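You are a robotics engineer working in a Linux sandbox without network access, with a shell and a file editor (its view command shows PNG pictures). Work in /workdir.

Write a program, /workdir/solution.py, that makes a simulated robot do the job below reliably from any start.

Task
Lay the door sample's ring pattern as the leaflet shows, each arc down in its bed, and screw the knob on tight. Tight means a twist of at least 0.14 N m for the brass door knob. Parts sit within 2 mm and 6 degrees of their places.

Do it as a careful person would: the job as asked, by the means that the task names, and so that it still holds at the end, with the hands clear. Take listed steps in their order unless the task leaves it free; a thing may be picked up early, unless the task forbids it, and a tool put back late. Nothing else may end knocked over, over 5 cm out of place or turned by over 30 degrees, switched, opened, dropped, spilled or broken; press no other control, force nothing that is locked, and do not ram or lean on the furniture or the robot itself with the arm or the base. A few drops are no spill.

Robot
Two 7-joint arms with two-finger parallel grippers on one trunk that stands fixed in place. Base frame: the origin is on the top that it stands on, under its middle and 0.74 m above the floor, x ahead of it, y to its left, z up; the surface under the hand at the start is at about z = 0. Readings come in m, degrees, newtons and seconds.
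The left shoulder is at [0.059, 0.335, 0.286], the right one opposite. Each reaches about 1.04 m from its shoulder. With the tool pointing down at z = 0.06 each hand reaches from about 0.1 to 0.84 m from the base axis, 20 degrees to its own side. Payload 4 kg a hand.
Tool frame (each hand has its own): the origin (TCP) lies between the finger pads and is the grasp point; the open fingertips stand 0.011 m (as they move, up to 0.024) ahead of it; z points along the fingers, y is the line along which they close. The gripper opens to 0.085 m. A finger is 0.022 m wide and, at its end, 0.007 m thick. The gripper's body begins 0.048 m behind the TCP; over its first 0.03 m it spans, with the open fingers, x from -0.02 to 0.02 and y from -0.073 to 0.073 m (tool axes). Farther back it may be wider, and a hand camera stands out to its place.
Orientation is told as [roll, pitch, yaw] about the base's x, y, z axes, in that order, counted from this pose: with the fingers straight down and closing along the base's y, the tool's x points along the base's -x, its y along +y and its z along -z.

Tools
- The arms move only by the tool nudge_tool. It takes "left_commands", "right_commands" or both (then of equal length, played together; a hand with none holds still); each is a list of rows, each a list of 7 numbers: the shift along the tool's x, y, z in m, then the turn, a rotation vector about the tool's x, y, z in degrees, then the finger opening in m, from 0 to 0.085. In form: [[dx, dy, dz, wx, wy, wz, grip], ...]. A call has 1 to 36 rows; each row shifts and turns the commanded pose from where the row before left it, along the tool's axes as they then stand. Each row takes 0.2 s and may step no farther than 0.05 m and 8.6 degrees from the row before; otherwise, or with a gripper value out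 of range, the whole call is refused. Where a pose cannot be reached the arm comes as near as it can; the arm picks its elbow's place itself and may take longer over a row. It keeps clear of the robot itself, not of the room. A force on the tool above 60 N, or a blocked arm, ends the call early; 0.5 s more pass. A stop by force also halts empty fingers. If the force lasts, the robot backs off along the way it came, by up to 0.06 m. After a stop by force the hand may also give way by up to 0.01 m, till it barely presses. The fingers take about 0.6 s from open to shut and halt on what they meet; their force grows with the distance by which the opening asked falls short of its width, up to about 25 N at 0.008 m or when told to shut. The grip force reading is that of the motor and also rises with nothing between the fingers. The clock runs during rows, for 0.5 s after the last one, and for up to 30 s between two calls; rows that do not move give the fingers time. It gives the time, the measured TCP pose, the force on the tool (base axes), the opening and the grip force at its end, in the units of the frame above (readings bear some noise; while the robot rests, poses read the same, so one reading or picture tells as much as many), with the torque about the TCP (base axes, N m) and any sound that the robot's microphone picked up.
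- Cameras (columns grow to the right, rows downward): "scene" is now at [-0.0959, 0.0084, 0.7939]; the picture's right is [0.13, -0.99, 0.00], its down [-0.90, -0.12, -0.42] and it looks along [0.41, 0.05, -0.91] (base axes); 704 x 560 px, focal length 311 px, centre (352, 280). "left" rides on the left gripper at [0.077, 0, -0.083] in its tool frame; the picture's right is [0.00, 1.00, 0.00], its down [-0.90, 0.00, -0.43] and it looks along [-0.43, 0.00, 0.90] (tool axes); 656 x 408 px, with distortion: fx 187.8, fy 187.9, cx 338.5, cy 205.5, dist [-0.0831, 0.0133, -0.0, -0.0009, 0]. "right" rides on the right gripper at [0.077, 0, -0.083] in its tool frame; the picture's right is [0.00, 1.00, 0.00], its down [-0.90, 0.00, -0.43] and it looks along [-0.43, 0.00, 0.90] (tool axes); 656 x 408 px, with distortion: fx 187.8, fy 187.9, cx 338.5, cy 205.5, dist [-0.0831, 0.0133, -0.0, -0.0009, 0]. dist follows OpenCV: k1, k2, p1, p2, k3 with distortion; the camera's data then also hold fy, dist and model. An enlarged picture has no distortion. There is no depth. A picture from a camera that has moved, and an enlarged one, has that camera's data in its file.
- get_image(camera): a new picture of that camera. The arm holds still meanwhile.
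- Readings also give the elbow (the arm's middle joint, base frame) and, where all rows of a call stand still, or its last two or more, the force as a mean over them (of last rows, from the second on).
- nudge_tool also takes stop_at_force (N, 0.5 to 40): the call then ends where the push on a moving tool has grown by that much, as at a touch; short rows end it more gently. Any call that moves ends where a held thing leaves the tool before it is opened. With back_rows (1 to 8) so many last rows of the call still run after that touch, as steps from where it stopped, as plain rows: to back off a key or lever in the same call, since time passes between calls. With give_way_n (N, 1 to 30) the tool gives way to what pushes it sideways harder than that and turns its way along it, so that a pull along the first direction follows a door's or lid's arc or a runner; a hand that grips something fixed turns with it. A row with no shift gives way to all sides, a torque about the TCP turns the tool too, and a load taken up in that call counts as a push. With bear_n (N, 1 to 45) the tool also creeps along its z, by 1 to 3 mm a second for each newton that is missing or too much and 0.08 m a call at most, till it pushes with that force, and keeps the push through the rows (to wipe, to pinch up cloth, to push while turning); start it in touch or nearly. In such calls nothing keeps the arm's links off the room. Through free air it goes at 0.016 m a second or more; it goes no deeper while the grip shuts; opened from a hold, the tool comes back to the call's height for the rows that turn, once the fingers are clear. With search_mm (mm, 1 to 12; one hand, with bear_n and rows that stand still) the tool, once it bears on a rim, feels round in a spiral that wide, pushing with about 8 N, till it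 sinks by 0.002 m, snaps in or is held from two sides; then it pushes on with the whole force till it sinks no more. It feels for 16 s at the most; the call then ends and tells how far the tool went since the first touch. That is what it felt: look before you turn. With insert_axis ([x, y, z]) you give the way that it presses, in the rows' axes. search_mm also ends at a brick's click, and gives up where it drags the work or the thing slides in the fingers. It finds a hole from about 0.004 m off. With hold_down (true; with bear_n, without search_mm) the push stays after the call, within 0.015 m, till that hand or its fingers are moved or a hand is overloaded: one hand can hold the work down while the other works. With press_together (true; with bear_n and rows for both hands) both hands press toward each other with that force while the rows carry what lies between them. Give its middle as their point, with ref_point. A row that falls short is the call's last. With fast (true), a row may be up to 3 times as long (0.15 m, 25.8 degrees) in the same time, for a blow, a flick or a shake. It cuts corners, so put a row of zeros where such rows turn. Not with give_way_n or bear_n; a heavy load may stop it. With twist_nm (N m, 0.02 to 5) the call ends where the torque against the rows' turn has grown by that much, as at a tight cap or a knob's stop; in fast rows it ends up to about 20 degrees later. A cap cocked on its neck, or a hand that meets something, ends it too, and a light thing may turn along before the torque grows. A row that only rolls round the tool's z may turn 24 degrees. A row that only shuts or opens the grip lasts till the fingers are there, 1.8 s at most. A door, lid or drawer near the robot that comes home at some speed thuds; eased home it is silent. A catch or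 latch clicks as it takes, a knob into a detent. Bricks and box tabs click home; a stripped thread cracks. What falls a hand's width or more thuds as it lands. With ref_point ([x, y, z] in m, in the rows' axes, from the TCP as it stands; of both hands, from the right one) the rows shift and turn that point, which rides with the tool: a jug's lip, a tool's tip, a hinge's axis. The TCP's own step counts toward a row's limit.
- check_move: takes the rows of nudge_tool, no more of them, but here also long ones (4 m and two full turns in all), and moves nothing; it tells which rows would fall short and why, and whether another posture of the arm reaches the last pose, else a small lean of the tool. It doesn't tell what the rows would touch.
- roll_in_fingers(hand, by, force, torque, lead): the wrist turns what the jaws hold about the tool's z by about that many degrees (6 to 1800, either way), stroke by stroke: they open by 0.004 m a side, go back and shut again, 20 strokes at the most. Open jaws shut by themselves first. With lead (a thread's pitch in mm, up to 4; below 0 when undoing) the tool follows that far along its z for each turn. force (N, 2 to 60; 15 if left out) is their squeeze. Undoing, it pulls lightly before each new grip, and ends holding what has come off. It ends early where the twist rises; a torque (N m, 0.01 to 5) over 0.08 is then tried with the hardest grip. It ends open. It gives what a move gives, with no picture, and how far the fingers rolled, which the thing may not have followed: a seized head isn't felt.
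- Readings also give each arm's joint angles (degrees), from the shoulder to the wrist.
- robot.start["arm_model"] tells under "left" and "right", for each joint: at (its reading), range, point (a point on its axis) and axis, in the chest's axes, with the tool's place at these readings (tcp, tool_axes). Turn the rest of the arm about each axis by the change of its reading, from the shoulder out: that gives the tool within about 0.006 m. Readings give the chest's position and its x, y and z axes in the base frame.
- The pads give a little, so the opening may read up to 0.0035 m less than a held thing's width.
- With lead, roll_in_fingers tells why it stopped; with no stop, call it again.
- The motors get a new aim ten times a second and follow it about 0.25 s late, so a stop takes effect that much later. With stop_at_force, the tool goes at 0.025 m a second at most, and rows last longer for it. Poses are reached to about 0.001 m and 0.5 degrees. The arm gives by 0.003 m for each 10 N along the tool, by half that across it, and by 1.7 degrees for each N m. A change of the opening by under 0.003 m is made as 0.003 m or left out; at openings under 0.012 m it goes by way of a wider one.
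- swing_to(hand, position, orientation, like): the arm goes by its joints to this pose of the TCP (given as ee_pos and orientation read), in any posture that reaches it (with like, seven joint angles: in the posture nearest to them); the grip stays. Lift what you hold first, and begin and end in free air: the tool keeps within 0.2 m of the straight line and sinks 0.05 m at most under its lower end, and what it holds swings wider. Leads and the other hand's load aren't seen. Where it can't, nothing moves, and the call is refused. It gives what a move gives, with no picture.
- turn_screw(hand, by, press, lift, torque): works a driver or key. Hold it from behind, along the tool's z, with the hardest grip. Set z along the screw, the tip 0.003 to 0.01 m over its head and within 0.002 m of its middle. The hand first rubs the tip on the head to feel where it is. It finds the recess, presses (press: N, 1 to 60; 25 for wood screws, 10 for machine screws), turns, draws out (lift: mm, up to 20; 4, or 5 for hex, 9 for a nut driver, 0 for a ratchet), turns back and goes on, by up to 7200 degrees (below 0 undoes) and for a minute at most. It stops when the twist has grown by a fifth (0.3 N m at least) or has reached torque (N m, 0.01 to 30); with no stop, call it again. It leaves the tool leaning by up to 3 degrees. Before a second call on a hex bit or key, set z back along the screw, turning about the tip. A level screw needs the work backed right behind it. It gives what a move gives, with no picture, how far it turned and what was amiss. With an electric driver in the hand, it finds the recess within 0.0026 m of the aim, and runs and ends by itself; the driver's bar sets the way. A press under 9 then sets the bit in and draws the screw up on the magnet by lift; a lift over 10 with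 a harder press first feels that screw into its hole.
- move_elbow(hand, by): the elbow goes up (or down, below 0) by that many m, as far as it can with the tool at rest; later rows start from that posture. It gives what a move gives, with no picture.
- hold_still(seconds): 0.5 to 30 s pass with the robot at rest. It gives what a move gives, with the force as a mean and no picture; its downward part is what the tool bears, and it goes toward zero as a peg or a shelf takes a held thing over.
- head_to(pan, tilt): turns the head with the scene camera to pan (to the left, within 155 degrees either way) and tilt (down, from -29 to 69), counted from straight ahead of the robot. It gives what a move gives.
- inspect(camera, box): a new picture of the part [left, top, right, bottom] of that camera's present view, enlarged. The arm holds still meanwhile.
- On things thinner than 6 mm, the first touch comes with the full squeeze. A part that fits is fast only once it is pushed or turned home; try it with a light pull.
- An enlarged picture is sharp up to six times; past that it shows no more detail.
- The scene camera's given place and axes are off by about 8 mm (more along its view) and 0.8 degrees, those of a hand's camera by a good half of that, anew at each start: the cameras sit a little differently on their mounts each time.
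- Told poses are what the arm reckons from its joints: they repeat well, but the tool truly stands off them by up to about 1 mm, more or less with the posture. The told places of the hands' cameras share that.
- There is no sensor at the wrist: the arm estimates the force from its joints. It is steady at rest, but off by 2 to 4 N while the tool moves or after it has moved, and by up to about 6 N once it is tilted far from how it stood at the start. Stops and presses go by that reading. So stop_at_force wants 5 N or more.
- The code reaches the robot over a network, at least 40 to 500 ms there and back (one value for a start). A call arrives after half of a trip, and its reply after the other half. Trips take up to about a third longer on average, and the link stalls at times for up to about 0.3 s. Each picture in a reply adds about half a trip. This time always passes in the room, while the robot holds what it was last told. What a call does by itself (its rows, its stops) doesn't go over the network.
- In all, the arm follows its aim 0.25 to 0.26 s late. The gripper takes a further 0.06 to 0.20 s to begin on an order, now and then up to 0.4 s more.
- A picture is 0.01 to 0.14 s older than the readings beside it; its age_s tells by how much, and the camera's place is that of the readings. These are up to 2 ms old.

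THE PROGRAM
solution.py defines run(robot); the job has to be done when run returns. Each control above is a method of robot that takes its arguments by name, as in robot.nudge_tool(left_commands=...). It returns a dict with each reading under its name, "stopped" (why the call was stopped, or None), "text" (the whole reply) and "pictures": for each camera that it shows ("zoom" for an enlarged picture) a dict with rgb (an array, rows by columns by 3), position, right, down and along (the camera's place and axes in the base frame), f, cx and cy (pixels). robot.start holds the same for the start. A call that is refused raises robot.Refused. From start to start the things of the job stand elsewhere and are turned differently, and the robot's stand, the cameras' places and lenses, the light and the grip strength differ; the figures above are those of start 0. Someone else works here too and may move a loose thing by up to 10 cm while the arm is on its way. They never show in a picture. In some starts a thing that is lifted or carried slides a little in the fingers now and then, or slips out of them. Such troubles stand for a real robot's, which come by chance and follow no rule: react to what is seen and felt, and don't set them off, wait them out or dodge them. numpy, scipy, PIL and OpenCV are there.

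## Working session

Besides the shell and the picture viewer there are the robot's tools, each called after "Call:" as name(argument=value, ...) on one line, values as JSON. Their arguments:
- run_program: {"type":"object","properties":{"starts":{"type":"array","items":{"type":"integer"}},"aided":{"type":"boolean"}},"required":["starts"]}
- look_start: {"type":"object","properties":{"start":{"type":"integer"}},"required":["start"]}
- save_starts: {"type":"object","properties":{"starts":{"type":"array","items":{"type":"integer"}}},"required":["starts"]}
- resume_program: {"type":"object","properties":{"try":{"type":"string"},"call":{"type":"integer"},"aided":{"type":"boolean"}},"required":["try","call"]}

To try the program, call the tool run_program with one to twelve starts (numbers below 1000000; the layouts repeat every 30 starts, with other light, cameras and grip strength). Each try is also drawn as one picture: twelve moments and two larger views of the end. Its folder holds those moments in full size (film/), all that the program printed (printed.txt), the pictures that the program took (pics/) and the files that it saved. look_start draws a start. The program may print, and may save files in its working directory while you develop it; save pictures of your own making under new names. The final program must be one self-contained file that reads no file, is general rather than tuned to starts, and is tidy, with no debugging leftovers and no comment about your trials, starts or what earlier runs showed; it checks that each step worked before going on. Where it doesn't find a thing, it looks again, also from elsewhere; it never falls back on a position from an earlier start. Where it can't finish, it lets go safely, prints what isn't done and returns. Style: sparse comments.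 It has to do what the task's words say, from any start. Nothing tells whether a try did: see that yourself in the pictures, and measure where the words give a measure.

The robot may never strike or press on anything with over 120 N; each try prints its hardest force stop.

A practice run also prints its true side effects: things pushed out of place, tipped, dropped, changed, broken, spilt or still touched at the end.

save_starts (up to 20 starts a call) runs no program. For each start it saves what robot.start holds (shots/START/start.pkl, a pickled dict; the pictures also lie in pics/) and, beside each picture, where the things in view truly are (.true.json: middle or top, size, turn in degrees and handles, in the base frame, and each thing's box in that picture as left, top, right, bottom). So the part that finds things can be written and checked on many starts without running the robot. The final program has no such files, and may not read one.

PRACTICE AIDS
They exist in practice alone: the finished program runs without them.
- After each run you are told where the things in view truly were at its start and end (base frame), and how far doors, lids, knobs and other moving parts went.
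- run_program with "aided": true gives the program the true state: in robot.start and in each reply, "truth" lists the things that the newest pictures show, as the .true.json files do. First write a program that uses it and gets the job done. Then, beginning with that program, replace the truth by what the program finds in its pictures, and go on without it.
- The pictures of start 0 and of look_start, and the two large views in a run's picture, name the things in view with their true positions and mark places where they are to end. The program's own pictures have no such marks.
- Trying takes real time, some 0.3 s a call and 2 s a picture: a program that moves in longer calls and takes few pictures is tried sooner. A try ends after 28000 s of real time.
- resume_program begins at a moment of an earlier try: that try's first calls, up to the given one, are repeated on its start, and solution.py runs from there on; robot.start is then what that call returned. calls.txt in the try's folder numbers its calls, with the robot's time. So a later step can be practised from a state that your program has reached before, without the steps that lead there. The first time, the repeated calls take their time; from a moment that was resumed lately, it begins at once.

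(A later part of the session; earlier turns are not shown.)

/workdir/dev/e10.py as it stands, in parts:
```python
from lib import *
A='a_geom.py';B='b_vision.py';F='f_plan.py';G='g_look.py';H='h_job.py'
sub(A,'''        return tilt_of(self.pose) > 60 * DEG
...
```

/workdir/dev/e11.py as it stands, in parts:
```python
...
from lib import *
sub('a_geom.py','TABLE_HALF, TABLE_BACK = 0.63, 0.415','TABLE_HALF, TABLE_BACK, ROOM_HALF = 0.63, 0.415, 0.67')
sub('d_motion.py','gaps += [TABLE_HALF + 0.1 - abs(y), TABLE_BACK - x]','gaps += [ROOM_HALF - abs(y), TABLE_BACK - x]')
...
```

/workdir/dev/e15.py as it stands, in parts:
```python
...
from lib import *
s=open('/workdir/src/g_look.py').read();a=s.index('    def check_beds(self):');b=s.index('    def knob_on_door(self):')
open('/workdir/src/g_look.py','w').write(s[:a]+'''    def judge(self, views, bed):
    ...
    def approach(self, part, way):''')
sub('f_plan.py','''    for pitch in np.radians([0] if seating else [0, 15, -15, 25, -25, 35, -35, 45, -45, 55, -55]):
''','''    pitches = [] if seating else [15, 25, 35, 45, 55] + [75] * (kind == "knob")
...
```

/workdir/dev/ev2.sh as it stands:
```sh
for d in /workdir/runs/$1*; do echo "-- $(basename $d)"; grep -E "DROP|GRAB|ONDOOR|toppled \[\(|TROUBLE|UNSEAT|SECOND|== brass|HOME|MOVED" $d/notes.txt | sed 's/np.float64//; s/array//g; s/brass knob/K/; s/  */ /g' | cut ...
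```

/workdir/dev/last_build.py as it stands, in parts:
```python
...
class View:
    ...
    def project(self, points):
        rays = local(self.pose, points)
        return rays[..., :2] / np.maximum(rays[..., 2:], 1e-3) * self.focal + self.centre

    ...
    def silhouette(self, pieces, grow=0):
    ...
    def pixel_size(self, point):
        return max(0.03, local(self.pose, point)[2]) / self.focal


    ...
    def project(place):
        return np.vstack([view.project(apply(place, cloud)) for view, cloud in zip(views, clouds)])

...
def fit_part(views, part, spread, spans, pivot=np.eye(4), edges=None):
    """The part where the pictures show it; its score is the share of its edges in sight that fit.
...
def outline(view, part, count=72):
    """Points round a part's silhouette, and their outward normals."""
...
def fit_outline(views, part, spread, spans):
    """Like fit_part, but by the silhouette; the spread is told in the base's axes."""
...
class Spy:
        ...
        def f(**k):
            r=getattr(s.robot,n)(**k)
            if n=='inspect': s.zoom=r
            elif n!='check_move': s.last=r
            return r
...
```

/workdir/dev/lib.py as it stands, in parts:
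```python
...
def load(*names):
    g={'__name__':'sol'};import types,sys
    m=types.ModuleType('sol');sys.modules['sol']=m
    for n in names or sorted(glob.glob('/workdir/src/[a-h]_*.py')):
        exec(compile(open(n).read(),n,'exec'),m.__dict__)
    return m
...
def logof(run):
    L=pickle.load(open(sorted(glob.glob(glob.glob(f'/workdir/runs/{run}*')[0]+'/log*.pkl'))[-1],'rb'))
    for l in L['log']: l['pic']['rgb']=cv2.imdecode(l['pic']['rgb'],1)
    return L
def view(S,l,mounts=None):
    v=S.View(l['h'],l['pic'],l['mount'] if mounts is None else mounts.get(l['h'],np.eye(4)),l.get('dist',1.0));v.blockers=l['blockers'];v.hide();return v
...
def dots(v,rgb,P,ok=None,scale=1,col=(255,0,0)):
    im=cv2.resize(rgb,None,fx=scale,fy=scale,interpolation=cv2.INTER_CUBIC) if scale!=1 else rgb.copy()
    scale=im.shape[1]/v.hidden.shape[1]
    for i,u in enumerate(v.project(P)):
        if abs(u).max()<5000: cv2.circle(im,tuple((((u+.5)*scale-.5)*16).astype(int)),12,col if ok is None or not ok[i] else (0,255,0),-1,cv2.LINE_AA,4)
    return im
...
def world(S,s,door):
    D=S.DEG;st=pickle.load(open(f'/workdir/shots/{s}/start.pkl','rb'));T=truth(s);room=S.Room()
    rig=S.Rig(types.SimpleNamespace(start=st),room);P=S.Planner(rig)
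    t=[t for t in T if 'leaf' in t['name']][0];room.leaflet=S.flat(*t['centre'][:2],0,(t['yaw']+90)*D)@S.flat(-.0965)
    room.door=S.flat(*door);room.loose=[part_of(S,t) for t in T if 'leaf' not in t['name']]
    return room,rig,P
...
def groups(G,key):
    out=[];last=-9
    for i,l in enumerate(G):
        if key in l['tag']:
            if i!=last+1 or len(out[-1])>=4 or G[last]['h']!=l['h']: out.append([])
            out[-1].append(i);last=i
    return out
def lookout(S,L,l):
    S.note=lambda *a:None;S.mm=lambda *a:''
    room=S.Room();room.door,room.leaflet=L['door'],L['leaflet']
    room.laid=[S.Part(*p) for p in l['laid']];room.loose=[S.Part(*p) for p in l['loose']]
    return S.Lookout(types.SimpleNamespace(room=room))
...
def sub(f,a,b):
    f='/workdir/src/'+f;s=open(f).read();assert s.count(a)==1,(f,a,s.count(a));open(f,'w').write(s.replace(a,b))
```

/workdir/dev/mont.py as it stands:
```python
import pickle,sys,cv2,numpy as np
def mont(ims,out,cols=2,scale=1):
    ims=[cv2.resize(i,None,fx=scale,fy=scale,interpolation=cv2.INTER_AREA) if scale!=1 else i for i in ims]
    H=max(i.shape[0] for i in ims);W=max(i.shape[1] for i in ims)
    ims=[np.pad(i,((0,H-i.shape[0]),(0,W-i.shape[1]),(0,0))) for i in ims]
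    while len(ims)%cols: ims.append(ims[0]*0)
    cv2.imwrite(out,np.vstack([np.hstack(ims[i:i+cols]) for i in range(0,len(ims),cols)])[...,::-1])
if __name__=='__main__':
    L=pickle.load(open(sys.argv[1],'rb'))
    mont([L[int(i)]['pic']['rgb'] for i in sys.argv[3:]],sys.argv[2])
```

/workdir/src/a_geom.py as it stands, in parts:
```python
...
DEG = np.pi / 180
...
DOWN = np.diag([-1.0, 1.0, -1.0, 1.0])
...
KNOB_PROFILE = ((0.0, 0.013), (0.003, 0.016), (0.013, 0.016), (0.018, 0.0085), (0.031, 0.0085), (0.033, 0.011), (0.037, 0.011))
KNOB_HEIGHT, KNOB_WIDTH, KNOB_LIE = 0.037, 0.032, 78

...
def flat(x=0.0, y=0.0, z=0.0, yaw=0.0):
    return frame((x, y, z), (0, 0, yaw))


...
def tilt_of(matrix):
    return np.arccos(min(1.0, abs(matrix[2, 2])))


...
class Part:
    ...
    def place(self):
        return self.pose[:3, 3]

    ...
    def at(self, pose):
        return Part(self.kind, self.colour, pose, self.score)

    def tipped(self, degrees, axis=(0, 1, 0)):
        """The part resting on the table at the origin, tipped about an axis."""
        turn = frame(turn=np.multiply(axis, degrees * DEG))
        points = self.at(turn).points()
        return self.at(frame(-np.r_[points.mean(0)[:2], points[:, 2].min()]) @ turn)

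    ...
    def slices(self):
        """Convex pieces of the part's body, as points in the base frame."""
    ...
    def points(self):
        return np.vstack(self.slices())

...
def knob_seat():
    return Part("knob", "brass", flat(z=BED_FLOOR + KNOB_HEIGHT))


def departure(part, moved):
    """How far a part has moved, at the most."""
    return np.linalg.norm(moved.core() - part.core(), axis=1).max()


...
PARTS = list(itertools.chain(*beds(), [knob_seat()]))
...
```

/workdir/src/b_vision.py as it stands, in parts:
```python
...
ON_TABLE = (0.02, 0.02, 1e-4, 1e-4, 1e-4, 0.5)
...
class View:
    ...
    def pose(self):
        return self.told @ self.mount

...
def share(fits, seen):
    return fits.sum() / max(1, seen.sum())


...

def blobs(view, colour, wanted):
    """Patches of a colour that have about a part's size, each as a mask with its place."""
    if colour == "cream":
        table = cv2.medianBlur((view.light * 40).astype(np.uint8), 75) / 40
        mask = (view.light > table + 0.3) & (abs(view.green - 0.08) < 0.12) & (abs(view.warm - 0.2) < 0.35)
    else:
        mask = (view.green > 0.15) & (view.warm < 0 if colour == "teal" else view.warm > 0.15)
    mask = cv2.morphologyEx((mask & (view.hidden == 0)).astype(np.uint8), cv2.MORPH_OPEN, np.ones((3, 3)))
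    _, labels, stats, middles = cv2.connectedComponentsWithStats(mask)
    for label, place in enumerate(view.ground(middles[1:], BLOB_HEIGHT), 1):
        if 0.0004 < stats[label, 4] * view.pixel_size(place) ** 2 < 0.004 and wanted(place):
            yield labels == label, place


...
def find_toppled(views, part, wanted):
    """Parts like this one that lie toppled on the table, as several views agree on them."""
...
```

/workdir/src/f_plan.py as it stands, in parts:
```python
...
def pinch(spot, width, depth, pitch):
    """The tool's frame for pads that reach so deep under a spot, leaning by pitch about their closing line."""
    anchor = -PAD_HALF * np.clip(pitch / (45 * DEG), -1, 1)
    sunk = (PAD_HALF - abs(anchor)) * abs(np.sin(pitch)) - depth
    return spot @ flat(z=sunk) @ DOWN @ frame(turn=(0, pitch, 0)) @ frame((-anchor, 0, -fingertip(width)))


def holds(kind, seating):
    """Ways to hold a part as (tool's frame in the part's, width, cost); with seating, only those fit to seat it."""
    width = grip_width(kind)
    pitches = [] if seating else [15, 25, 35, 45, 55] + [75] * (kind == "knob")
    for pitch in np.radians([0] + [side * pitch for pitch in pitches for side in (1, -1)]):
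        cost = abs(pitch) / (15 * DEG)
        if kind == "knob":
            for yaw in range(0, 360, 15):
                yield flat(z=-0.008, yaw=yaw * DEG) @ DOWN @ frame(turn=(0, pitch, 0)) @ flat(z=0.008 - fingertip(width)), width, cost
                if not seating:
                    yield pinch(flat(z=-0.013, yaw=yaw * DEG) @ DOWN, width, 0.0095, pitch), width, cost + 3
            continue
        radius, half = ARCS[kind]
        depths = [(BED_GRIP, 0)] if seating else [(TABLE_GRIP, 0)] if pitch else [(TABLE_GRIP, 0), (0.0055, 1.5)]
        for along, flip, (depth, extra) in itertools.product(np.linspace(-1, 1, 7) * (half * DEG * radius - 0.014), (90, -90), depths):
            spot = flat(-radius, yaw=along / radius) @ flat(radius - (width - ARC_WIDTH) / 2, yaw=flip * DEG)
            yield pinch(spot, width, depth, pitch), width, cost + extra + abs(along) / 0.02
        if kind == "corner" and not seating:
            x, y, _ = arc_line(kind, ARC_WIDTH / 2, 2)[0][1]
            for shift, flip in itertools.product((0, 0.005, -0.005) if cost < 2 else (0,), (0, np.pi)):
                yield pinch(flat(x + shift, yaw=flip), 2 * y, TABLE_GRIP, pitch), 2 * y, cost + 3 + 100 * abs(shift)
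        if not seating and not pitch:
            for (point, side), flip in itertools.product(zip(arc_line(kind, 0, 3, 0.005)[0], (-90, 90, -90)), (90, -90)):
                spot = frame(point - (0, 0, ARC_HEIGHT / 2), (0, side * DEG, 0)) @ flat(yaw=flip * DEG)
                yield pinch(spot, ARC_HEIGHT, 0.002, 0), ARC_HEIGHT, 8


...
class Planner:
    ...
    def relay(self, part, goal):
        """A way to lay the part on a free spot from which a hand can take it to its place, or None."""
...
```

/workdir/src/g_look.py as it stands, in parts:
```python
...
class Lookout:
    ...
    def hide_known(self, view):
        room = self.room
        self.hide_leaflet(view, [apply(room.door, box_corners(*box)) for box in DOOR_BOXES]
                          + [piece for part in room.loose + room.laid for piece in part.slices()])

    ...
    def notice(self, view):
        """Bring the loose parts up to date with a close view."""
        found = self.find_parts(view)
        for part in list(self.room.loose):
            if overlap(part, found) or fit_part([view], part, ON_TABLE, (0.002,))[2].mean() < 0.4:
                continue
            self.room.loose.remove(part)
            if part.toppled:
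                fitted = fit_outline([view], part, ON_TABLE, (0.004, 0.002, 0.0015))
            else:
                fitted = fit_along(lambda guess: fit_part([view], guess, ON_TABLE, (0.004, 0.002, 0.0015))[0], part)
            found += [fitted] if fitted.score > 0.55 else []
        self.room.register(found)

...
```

```bash
cd /workdir; sh dev/ev2.sh 029
```

```text
-- 029_start43
MOVED #117|== K right 0.0 direct 0 False 721.9 #131|DROP [ 0.317 -0.029 0.081] #134|TROUBLE the K slipped out 739.9 #134|ONDOOR [ 0.336 -0.02 0.044] [([0.327, -0.025, 0.04], 46)] #142|GRAB 0.0315 #142|toppled [('K', (0.75), ([ 0.3718, -0.2063, 0.0165]), ([-0.94, -0|== K right 1.7 relay 25 0 830.8 #151|toppled [('K', (0.76), ([ 0.372 , -0.2067, 0.016 ]), ([-0.93, -0|MOVED #157|== K right 2.0 relay 25 0 859.0 #157|toppled [('K', (0.75), ([ 0.3722, -0.2067, 0.0158]), ([-0.95, 0.|MOVED #163|== K right 2.1 relay 25 0 885.7 #163|toppled [('K', (0.74), ([ 0.372 , -0.2068, 0.0159]), ([-0.95, -0|MOVED #169|== K right 1.7 relay 25 0 918.5 #169|toppled [('K', (0.72), ([ 0.372 , -0.2065, 0.0159]), ([-0.95, 0.|MOVED #175|== K right 1.7 relay 25 0 945.5 #175|toppled [('K', (0.74), ([ 0.3717, -0.2066, 0.016 ]), ([-0.95, -0|MOVED #181|TROUBLE the K couldn't be taken 975.9 #181|== K right 1.9 relay 25 0 975.9 #181|== K right 0.1 direct 0 False 1011.3 #185|DROP [0.413 0.012 0.08 ] #188|TROUBLE the K slipped out 1026.7 #188|ONDOOR [0.396 0.008 0.036] [([0.401, 0.011, 0.04], 47)] #196|GRAB 0.0323 #196|toppled [('K', (0.73), ([0.4062, 0.2201, 0.016 ]), ([-0.95, 0.06|SECOND gold outer arc #205|== K left 2.3 relay 25 0 1147.6 #209|== K left 0.1 direct 0 False 1182.1 #213|DROP [0.265 0.005 0.08 ] #216|TROUBLE the K slipped out 1209.6 #216|ONDOOR [0.264 0.004 0.056] [([0.265, 0.004, 0.051], 0)] #224|GRAB 0.0315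 #224|== K left 0.0 direct 0 False 1285.7 #229|DROP [0.398 0.073 0.08 ] #232|TROUBLE the K slipped out 1304.4 #232|ONDOOR [0.404 0.088 0.044] [([0.402, 0.08, 0.04], 46)] #240|GRAB 0.0323 #240|toppled [('K', (0.68), ([0.3867, 0.2247, 0.0163]), ([-0.94, 0.09|== K right 2.1 relay 25 0 1394.8 #249|== K right 0.0 direct 0 False 1438.1 #253|DROP [0.27 0.053 0.081] #256|TROUBLE the K slipped out 1463.5 #256|ONDOOR [0.264 0.056 0.056] [([0.27, 0.052, 0.051], 0)] #264|GRAB 0.0313 #264|== K left 0.0 direct 0 False 1554.3 #269|DROP [0.258 0.041 0.081] #272|TROUBLE the K slipped out 1584.8 #272|ONDOOR None [([0.212, 0.061, 0.019], 180)] #280|toppled [('K', (1.0), ([0.2111, 0.0614, 0.0197]), ([ 0. , 0.02, |TROUBLE no way to take the K 1823.7 #336|ONDOOR None [([0.212, 0.061, 0.019], 180)] #344|TROUBLE the K wasn't found 2043.8 #396|ONDOOR None [([0.212, 0.061, 0.019], 180)] #404|toppled [('K', (0.99), ([0.2114, 0.0615, 0.0198]), ([ 0.02, 0.02|TROUBLE no way to take the K 2226.8 #445
-- 029_start46
MOVED #25|== K right 0.1 direct 0 False 744.6 #127|DROP [0.388 0. 0.08 ] #130|TROUBLE the K slipped out 773.4 #130|ONDOOR [0.388 0.001 0.056] [([0.388, 0.0, 0.051], 0)] #138|GRAB 0.0312 #138|SECOND cream corner arc #143|== K left 0.0 direct 0 False 882.4 #147|DROP [ 0.442 -0.02 0.08 ] #150|TROUBLE the K slipped out 915.4 #150|ONDOOR [ 0.428 -0.015 0.032] [([0.433, -0.017, 0.04], 47)] #158|GRAB 0.0328 #158|== K right 0.0 direct 0 False 1099.0 #189|toppled [('K', (0.66), ([ 0.4067, -0.2 , 0.0161]), ([-0.95, -0.0|MOVED #206|== K left 2.3 relay 35 0 1171.3 #206|== K left 0.0 direct 0 False 1212.2 #210|DROP [0.349 0.048 0.081] #213|TROUBLE the K slipped out 1240.3 #213|ONDOOR [0.344 0.048 0.052] [([0.347, 0.048, 0.041], 0)] #221|GRAB 0.0316 #221|SECOND cream corner arc #226|== K left 0.0 direct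 0 False 1331.8 #230|DROP [ 0.484 -0.009 0.08 ] #233|TROUBLE the K slipped out 1358.4 #233|ONDOOR [ 0.484 -0.007 0.056] [([0.484, -0.009, 0.037], 0)] #241|GRAB 0.032 #241|== K left 0.0 direct 0 False 1439.8 #246|DROP [0.34 0.052 0.081] #249|TROUBLE the K slipped out 1465.6 #249|ONDOOR [0.352 0.032 0.04 ] [([0.345, 0.039, 0.04], 47)] #257|GRAB 0.0324 #257|toppled [('K', (0.74), ([0.3715, 0.2009, 0.0162]), ([-0.94, -0.0|SECOND cream corner arc #266|== K left 1.4 relay 15 0 1575.6 #270|== K left 0.1 direct 0 False 1614.6 #274|DROP [0.416 0.001 0.08 ] #277|TROUBLE the K slipped out 1643.8 #277|ONDOOR [0.396 0.005 0.04 ] [([0.402, 0.002, 0.041], 48)] #285|GRAB 0.032 #285|toppled [('K', (0.77), ([0.4051, 0.2093, 0.0161]), ([-0.94, -0.1|SECOND cream corner arc #294|== K right 2.8 relay 35 0 1752.7 #298|toppled [('K', (0.77), ([0.4047, 0.209 , 0.0161]), ([-0.95, -0.0|MOVED #304|== K right 3.0 relay 45 0 1784.5 #304|toppled [('K', (0.76), ([0.4047, 0.2091, 0.016 ]), ([-0.95, -0.0|MOVED #311|== K right 2.3 relay 35 0 1813.4 #311|toppled [('K', (0.75), ([0.4047, 0.2091, 0.0161]), ([-0.95, -0.0|MOVED #317|== K right 2.8 relay 35 0 1839.1 #317|toppled [('K', (0.75), ([0.4048, 0.2091, 0.0163]), ([-0.94, -0.0|MOVED #323|== K right 2.3 relay 35 0 1865.0 #323|toppled [('K', (0.74), ([0.4048, 0.2091, 0.0161]), ([-0.95, -0. |MOVED #329|TROUBLE the K couldn't be taken 1890.7 #329|== K right 3.0 relay 45 0 1890.7 #329|toppled [('K', (0.74), ([0.4049, 0.2091, 0.0161]), ([-0.95, -0.0|MOVED #336|== K right 3.0 relay 45 0 1919.2 #336|toppled [('K', (0.77), ([0.405 , 0.2091, 0.0159]), ([-0.95, 0.06|MOVED #343|== K right 3.0 relay 45 0 1947.6 #343|toppled [('K', (0.76), ([0.4046, 0.209 , 0.016 ]), ([-0.94, 0.09|MOVED #350|== K right 3.0 relay 45 0 1976.3 #350|toppled [('K', (0.74), ([0.4047, 0.2092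, 0.0161]), ([-0.95, 0.04|MOVED #357|== K right 3.0 relay 45 0 2005.2 #357|toppled [('K', (0.73), ([0.4047, 0.209 , 0.0161]), ([-0.94, -0.0|MOVED #364|TROUBLE the K couldn't be taken 2033.8 #364|== K right 2.4 relay 35 0 2033.8 #364|== K left 0.6 direct 0 False 2064.1 #368|HOME True #377
-- 029_start47
SECOND cream corner arc #121|== K right 0.1 direct 0 False 777.5 #125|DROP [ 0.292 -0.271 0.08 ] #128|TROUBLE the K slipped out 803.8 #128|ONDOOR [ 0.288 -0.276 0.056] [([0.292, -0.272, 0.051], 0)] #136|GRAB 0.0315 #136|SECOND cream corner arc #141|== K left 0.3 direct 0 False 926.4 #145|DROP [ 0.421 -0.127 0.08 ] #148|TROUBLE the K slipped out 950.2 #148|ONDOOR [ 0.416 -0.128 0.056] [([0.42, -0.127, 0.051], 0)] #156|GRAB 0.0315 #156|SECOND cream corner arc #161|== K right 0.0 direct 0 False 1055.8 #165|DROP [ 0.286 -0.178 0.08 ] #168|TROUBLE the K slipped out 1084.5 #168|ONDOOR [ 0.28 -0.176 0.032] [([0.274, -0.173, 0.04], 46)] #176|GRAB 0.0312 #176|toppled [('K', (0.73), ([ 0.1621, -0.0843, 0.0159]), ([-0.95, -0|SECOND cream corner arc #185|== K right 4.3 relay 55 0 1214.7 #189|== K right 0.1 direct 0 False 1247.0 #193|DROP [ 0.31 -0.171 0.08 ] #196|TROUBLE the K slipped out 1271.9 #196|ONDOOR [ 0.324 -0.18 0.032] [([0.324, -0.179, 0.04], 47)] #204|GRAB 0.0319 #204|toppled [('K', (0.69), ([0.3408, 0.0175, 0.0162]), ([-0.94, 0.08|== K right 2.3 relay 35 0 1374.6 #213|toppled [('K', (0.73), ([0.3407, 0.0173, 0.0156]), ([-0.96, 0.01|MOVED #219|== K right 2.3 relay 35 0 1409.7 #219|toppled [('K', (0.74), ([0.3409, 0.0173, 0.0155]), ([-0.96, 0.02|MOVED #225|== K right 2.3 relay 35 0 1437.6 #225|toppled [('K', (0.76), ([0.3408, 0.0173, 0.0157]), ([-0.95, 0.04|MOVED #231|== K right 2.3 relay 35 0 1465.3 #231|toppled [('K', (0.75), ([0.341 , 0.0176, 0.016 ]), ([-0.95, 0.01|MOVED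 #237|== K right 2.3 relay 35 0 1493.1 #237|toppled [('K', (0.78), ([0.3408, 0.0174, 0.0156]), ([-0.95, 0.11|MOVED #243|TROUBLE the K couldn't be taken 1520.9 #243
```

```bash
cd /workdir/dev; cat > t59.py <<'E'
from lib import *
import sys
S=load();D=S.DEG;ims=[]
for run in ('029_start43','029_start46','029_start47','028_start45'):
    L=logof(run);G=L['log'];out=[]
    for i,l in enumerate(G):
        P=[S.Part(*p) for p in l['loose'] if p[0]=='knob']
        if 'look_at' in l['tag'] and P and P[0].toppled:
            v=view(S,l);p=P[0];f=S.fit_outline([v],p,S.ON_TABLE,(.004,.002,.0015));vis=S.fit_part([v],p,S.ON_TABLE,(.002,))[2].mean()
            m=(v.green>.15)&(v.warm>.15);sil=(v.silhouette(p.slices())>0)&(v.hidden==0)
            out.append('%d:%.2f/%.1f/%.2f'%(i,f.score,S.departure(p,f)*1e3,m[sil].mean()))
            if len(ims)<12 and i%2:
                rgb=cv2.resize(l['pic']['rgb'],v.warm.shape[::-1]);im=dots(v,rgb,S.outline(v,p)[0],None,3);c=v.project(p.points().mean(0));h=int(3*.035/v.pixel_size(p.place))
                ims.append(cv2.resize(cv2.getRectSubPix(im,(2*h,2*h),tuple(c*3)),(300,300))[...,::-1])
    print(run,*out)
cv2.imwrite('../v/a.png',np.vstack([np.hstack(ims[i:i+4]) for i in range(0,12,4)]))
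E
python t59.py
```

```text
029_start43 151:0.39/4.2/0.81 157:0.38/1.1/0.86 163:0.40/0.4/0.87 169:0.42/0.8/0.86 175:0.36/0.7/0.86 181:0.83/1.3/0.88 182:0.81/0.2/0.91 209:0.79/1.5/0.89 210:0.76/0.4/0.90 249:0.61/1.7/0.89 250:0.77/1.2/0.88
029_start46 206:0.68/1.5/0.88 207:0.78/1.1/0.87 270:0.74/1.1/0.90 271:0.71/0.4/0.92 298:0.49/3.1/0.81 304:0.60/2.2/0.86 305:0.47/0.1/0.85 311:0.46/2.1/0.82 317:0.47/2.8/0.81 323:0.53/3.5/0.82 329:0.62/2.3/0.85 330:0.47/0.1/0.85 336:0.61/2.4/0.85 337:0.47/0.2/0.84 343:0.57/2.1/0.85 344:0.46/0.4/0.84 350:0.61/2.0/0.86 351:0.50/0.9/0.86 357:0.61/2.2/0.86 358:0.43/0.6/0.84 364:0.79/0.5/0.88 365:0.77/1.2/0.88
029_start47 189:0.71/1.9/0.88 190:0.58/0.6/0.89 213:0.49/3.5/0.81 219:0.49/2.1/0.83 225:0.50/1.2/0.85 231:0.51/2.5/0.83 237:0.50/3.0/0.81
028_start45 206:0.79/1.7/0.89 207:0.89/0.5/0.93 246:0.85/1.5/0.88 247:0.83/0.3/0.90
```

View /workdir/v/a.png

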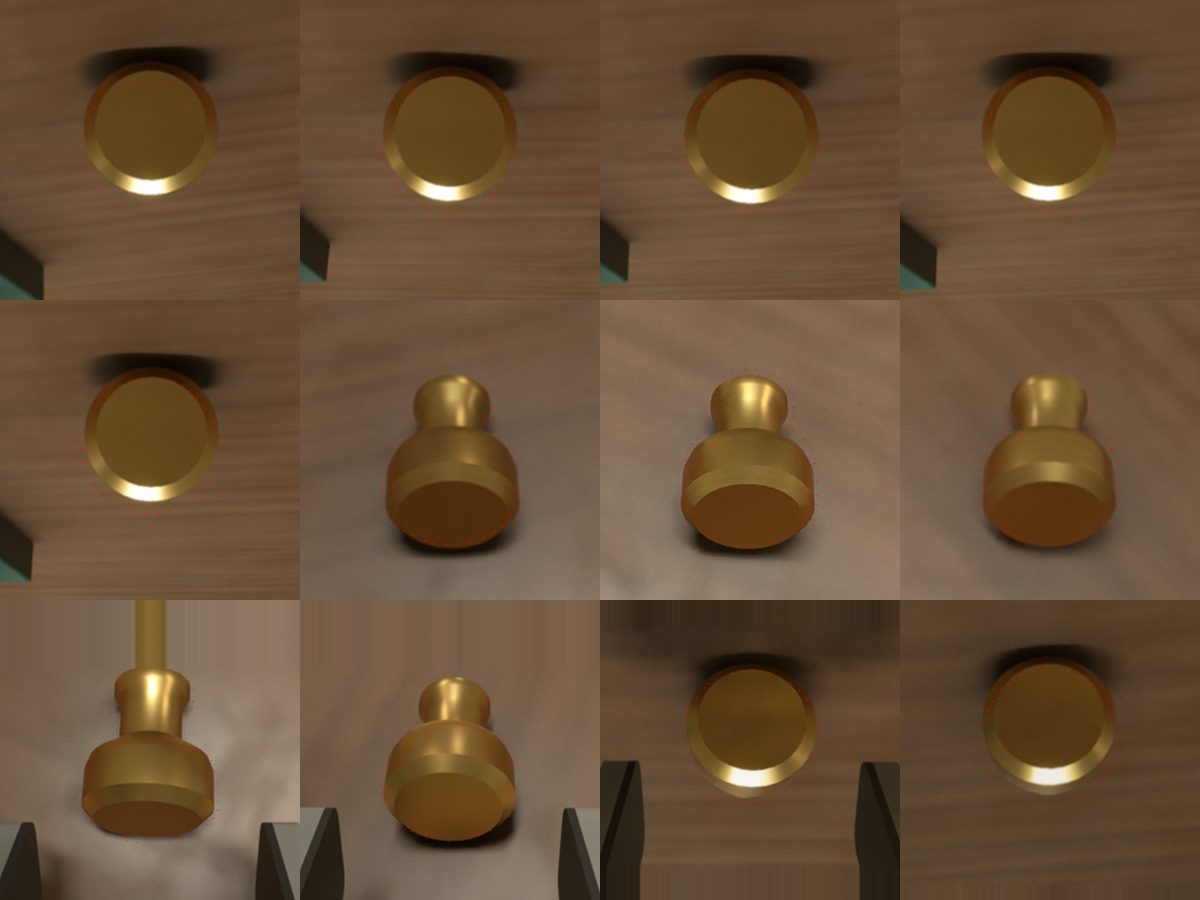

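```bash
cd /workdir; cat > dev/e16.py <<'E'
import sys;sys.path.insert(0,'/workdir/dev')
from lib import *
sub('b_vision.py','''def blobs(view, colour, wanted):
    """Patches of a colour that have about a part's size, each as a mask with its place."""
    if colour == "cream":
        table = cv2.medianBlur((view.light * 40).astype(np.uint8), 75) / 40
        mask = (view.light > table + 0.3) & (abs(view.green - 0.08) < 0.12) & (abs(view.warm - 0.2) < 0.35)
    else:
        mask = (view.green > 0.15) & (view.warm < 0 if colour == "teal" else view.warm > 0.15)
    mask = cv2.morphologyEx((mask & (view.hidden == 0)).astype(np.uint8), cv2.MORPH_OPEN, np.ones((3, 3)))
''','''def tinted(view, colour):
    """Where a view has one of the parts' colours."""
    if colour == "cream":
        table = cv2.medianBlur((view.light * 40).astype(np.uint8), 75) / 40
        return (view.light > table + 0.3) & (abs(view.green - 0.08) < 0.12) & (abs(view.warm - 0.2) < 0.35)
    return (view.green > 0.15) & (view.warm < 0 if colour == "teal" else view.warm > 0.15)


def colour_fills(view, part):
    """Whether a part's colour shows over most of its silhouette."""
    shape = (view.silhouette(part.slices()) > 0) & (view.hidden == 0)
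    return share(tinted(view, part.colour) & shape, shape) > 0.7


def blobs(view, colour, wanted):
    """Patches of a colour that have about a part's size, each as a mask with its place."""
    mask = cv2.morphologyEx(np.uint8(tinted(view, colour) & (view.hidden == 0)), cv2.MORPH_OPEN, np.ones((3, 3)))
''')
sub('g_look.py','''                fitted = fit_outline([view], part, ON_TABLE, (0.004, 0.002, 0.0015))
''','''                fitted = fit_outline([view], part, ON_TABLE, (0.004, 0.002, 0.0015))
                fitted = part if fitted.score < 0.65 and colour_fills(view, part) else fitted
''')
sub('f_plan.py','''                    yield pinch(flat(z=-0.013, yaw=yaw * DEG) @ DOWN, width, 0.0095, pitch), width, cost + 3
''','''                    yield pinch(flat(z=-0.013, yaw=yaw * DEG) @ DOWN, width, 0.0095, pitch), width, cost + 3
                    yield pinch(flat(z=-KNOB_HEIGHT, yaw=yaw * DEG) @ DOWN, KNOB_FOOT, 0.01, pitch), KNOB_FOOT, cost + 7
''')
sub('a_geom.py','KNOB_HEIGHT, KNOB_WIDTH, KNOB_LIE = 0.037, 0.032, 78','KNOB_HEIGHT, KNOB_WIDTH, KNOB_FOOT, KNOB_LIE = 0.037, 0.032, 0.022, 75')
E
python dev/e16.py; cd dev; cat > t60.py <<'E'
from lib import *
S=load();D=S.DEG
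L=logof('029_start43');G=L['log'];room,rig,P=world(S,13,(0.36,0,0,0));room.leaflet=L['leaflet'];goal=S.knob_seat().at(room.door@S.knob_seat().pose)
room.laid=[b.at(room.door@b.pose) for b in S.PARTS[:-1]]
p=goal.tipped(180);p=p.at(S.flat(.2112,.0614)@p.pose);room.loose=[p];t=time.time();w=P.relay(p,goal);print(w and (w.hand,w.cost,w.width,S.tilt_of(p.pose@w.hold)/D),time.time()-t)
ims=[]
for g in groups(G[268:340],'search'):
    g=[268+i for i in g]
    if 'views_round' not in G[g[0]]['tag']: continue
    lo=lookout(S,L,G[g[0]]);lo.room.loose=[];V=[view(S,G[i]) for i in g]
    for v in V: lo.hide_known(v)
    print(g,G[g[0]]['tag'],[(round(f.score,2)) for f in S.find_toppled(V,goal,lo.room.over_table)])
    if not ims:
        for v,i in zip(V,g):
            rgb=cv2.resize(G[i]['pic']['rgb'],v.warm.shape[::-1]);rgb[v.hidden>0]//=2;c=v.project(p.points().mean(0));h=int(.05/v.pixel_size(p.place))
            ims.append(cv2.resize(cv2.getRectSubPix(rgb,(2*h,2*h),tuple(c)),(300,300))[...,::-1])
cv2.imwrite('../v/a.png',np.hstack(ims))
E
python t60.py
```

```text
('left', np.float64(11.666666666666666), np.float64(0.022), np.float64(24.99999999999999)) 3.4765474796295166
[280, 281, 282, 283] look/views_round/<lambda>/search []
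```

View /workdir/v/a.png

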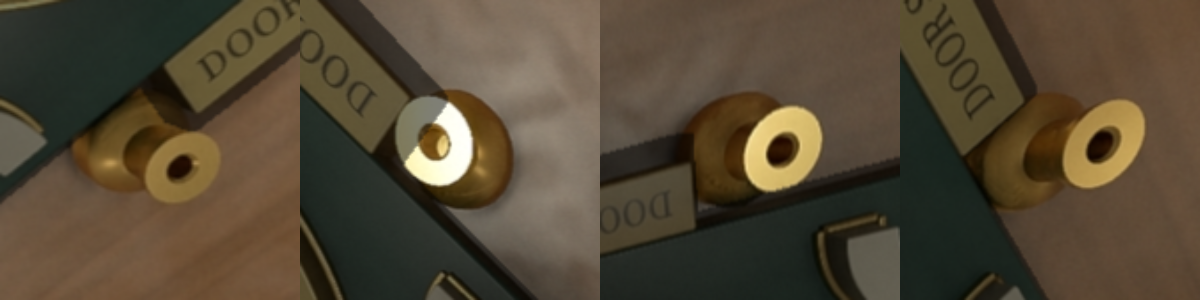

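```bash
cd /workdir; ls; ls src dev | head -100; wc -l src/*.py; cat dev/build.sh dev/ev.sh dev/ev2.sh
```

```text
dev
pics
runs
shots
solution.py
src
src_bak3
src_bak4
start0
v
dev:
build.sh
cal0.py
cal1.npy
cal1.py
cal2.py
e10.py
e11.py
e12.py
e13.py
e14.py
e15.py
e16.py
e3.py
e4.py
e5.py
e6.py
e7.py
e8.py
e9.py
ev.sh
ev2.sh
hook.py
kin0.py
last_build.py
lib.py
mk_takes.py
mont.py
room.py
show.py
t1.py
t10.py
t11.py
t12.py
t13.py
t14.py
t15.py
t16.py
t17.py
t18.py
t19.py
t2.py
t20.py
t21.py
t22.py
t23.py
t24.py
t25.py
t26.py
t27.py
t28.py
t29.py
t3.py
t30.py
t31.py
t32.py
t33.py
t34.py
t35.py
t36.py
t37.py
t38.py
t39.py
t4.py
t40.py
t41.py
t42.py
t43.py
t44.py
t45.py
t46.py
t47.py
t48.py
t49.py
t5.py
t50.py
t51.py
t52.py
t53.py
t54.py
t55.py
t56.py
t57.py
t58.py
t59.py
t6.py
t60.py
t7.py
t8.py
t9.py
x1.py
x2.py
x3.py
x4.py
x5.py
x6.py
x7.py
x8.py
x9.py

  274 src/a_geom.py
  350 src/b_vision.py
   89 src/c_fixtures.py
  181 src/d_motion.py
  152 src/e_rig.py
  173 src/f_plan.py
  277 src/g_look.py
  283 src/h_job.py
   10 src/z_run.py
 1789 total
cd /workdir; cat src/[a-h]_*.py dev/hook.py dev/${1:-x6}.py > solution.py; python -c "import ast;ast.parse(open('solution.py').read())"
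for d in /workdir/runs/$1*; do echo "-- $(basename $d): $(grep -c == $d/notes.txt) takes, $(grep -c relay $d/notes.txt) relays"; grep -E "TROUBLE|UNSEATED|MOVED|SLID|SEARCH|search|stray|  knob" $d/notes.txt | cut -c1-130 | paste -sd'|'; done
for d in /workdir/runs/$1*; do echo "-- $(basename $d)"; grep -E "DROP|GRAB|ONDOOR|toppled \[\(|TROUBLE|UNSEAT|SECOND|== brass|HOME|MOVED" $d/notes.txt | sed 's/np.float64//; s/array//g; s/brass knob/K/; s/  */ /g' | cut -c1-64 | uniq | paste -sd'|'; done
```

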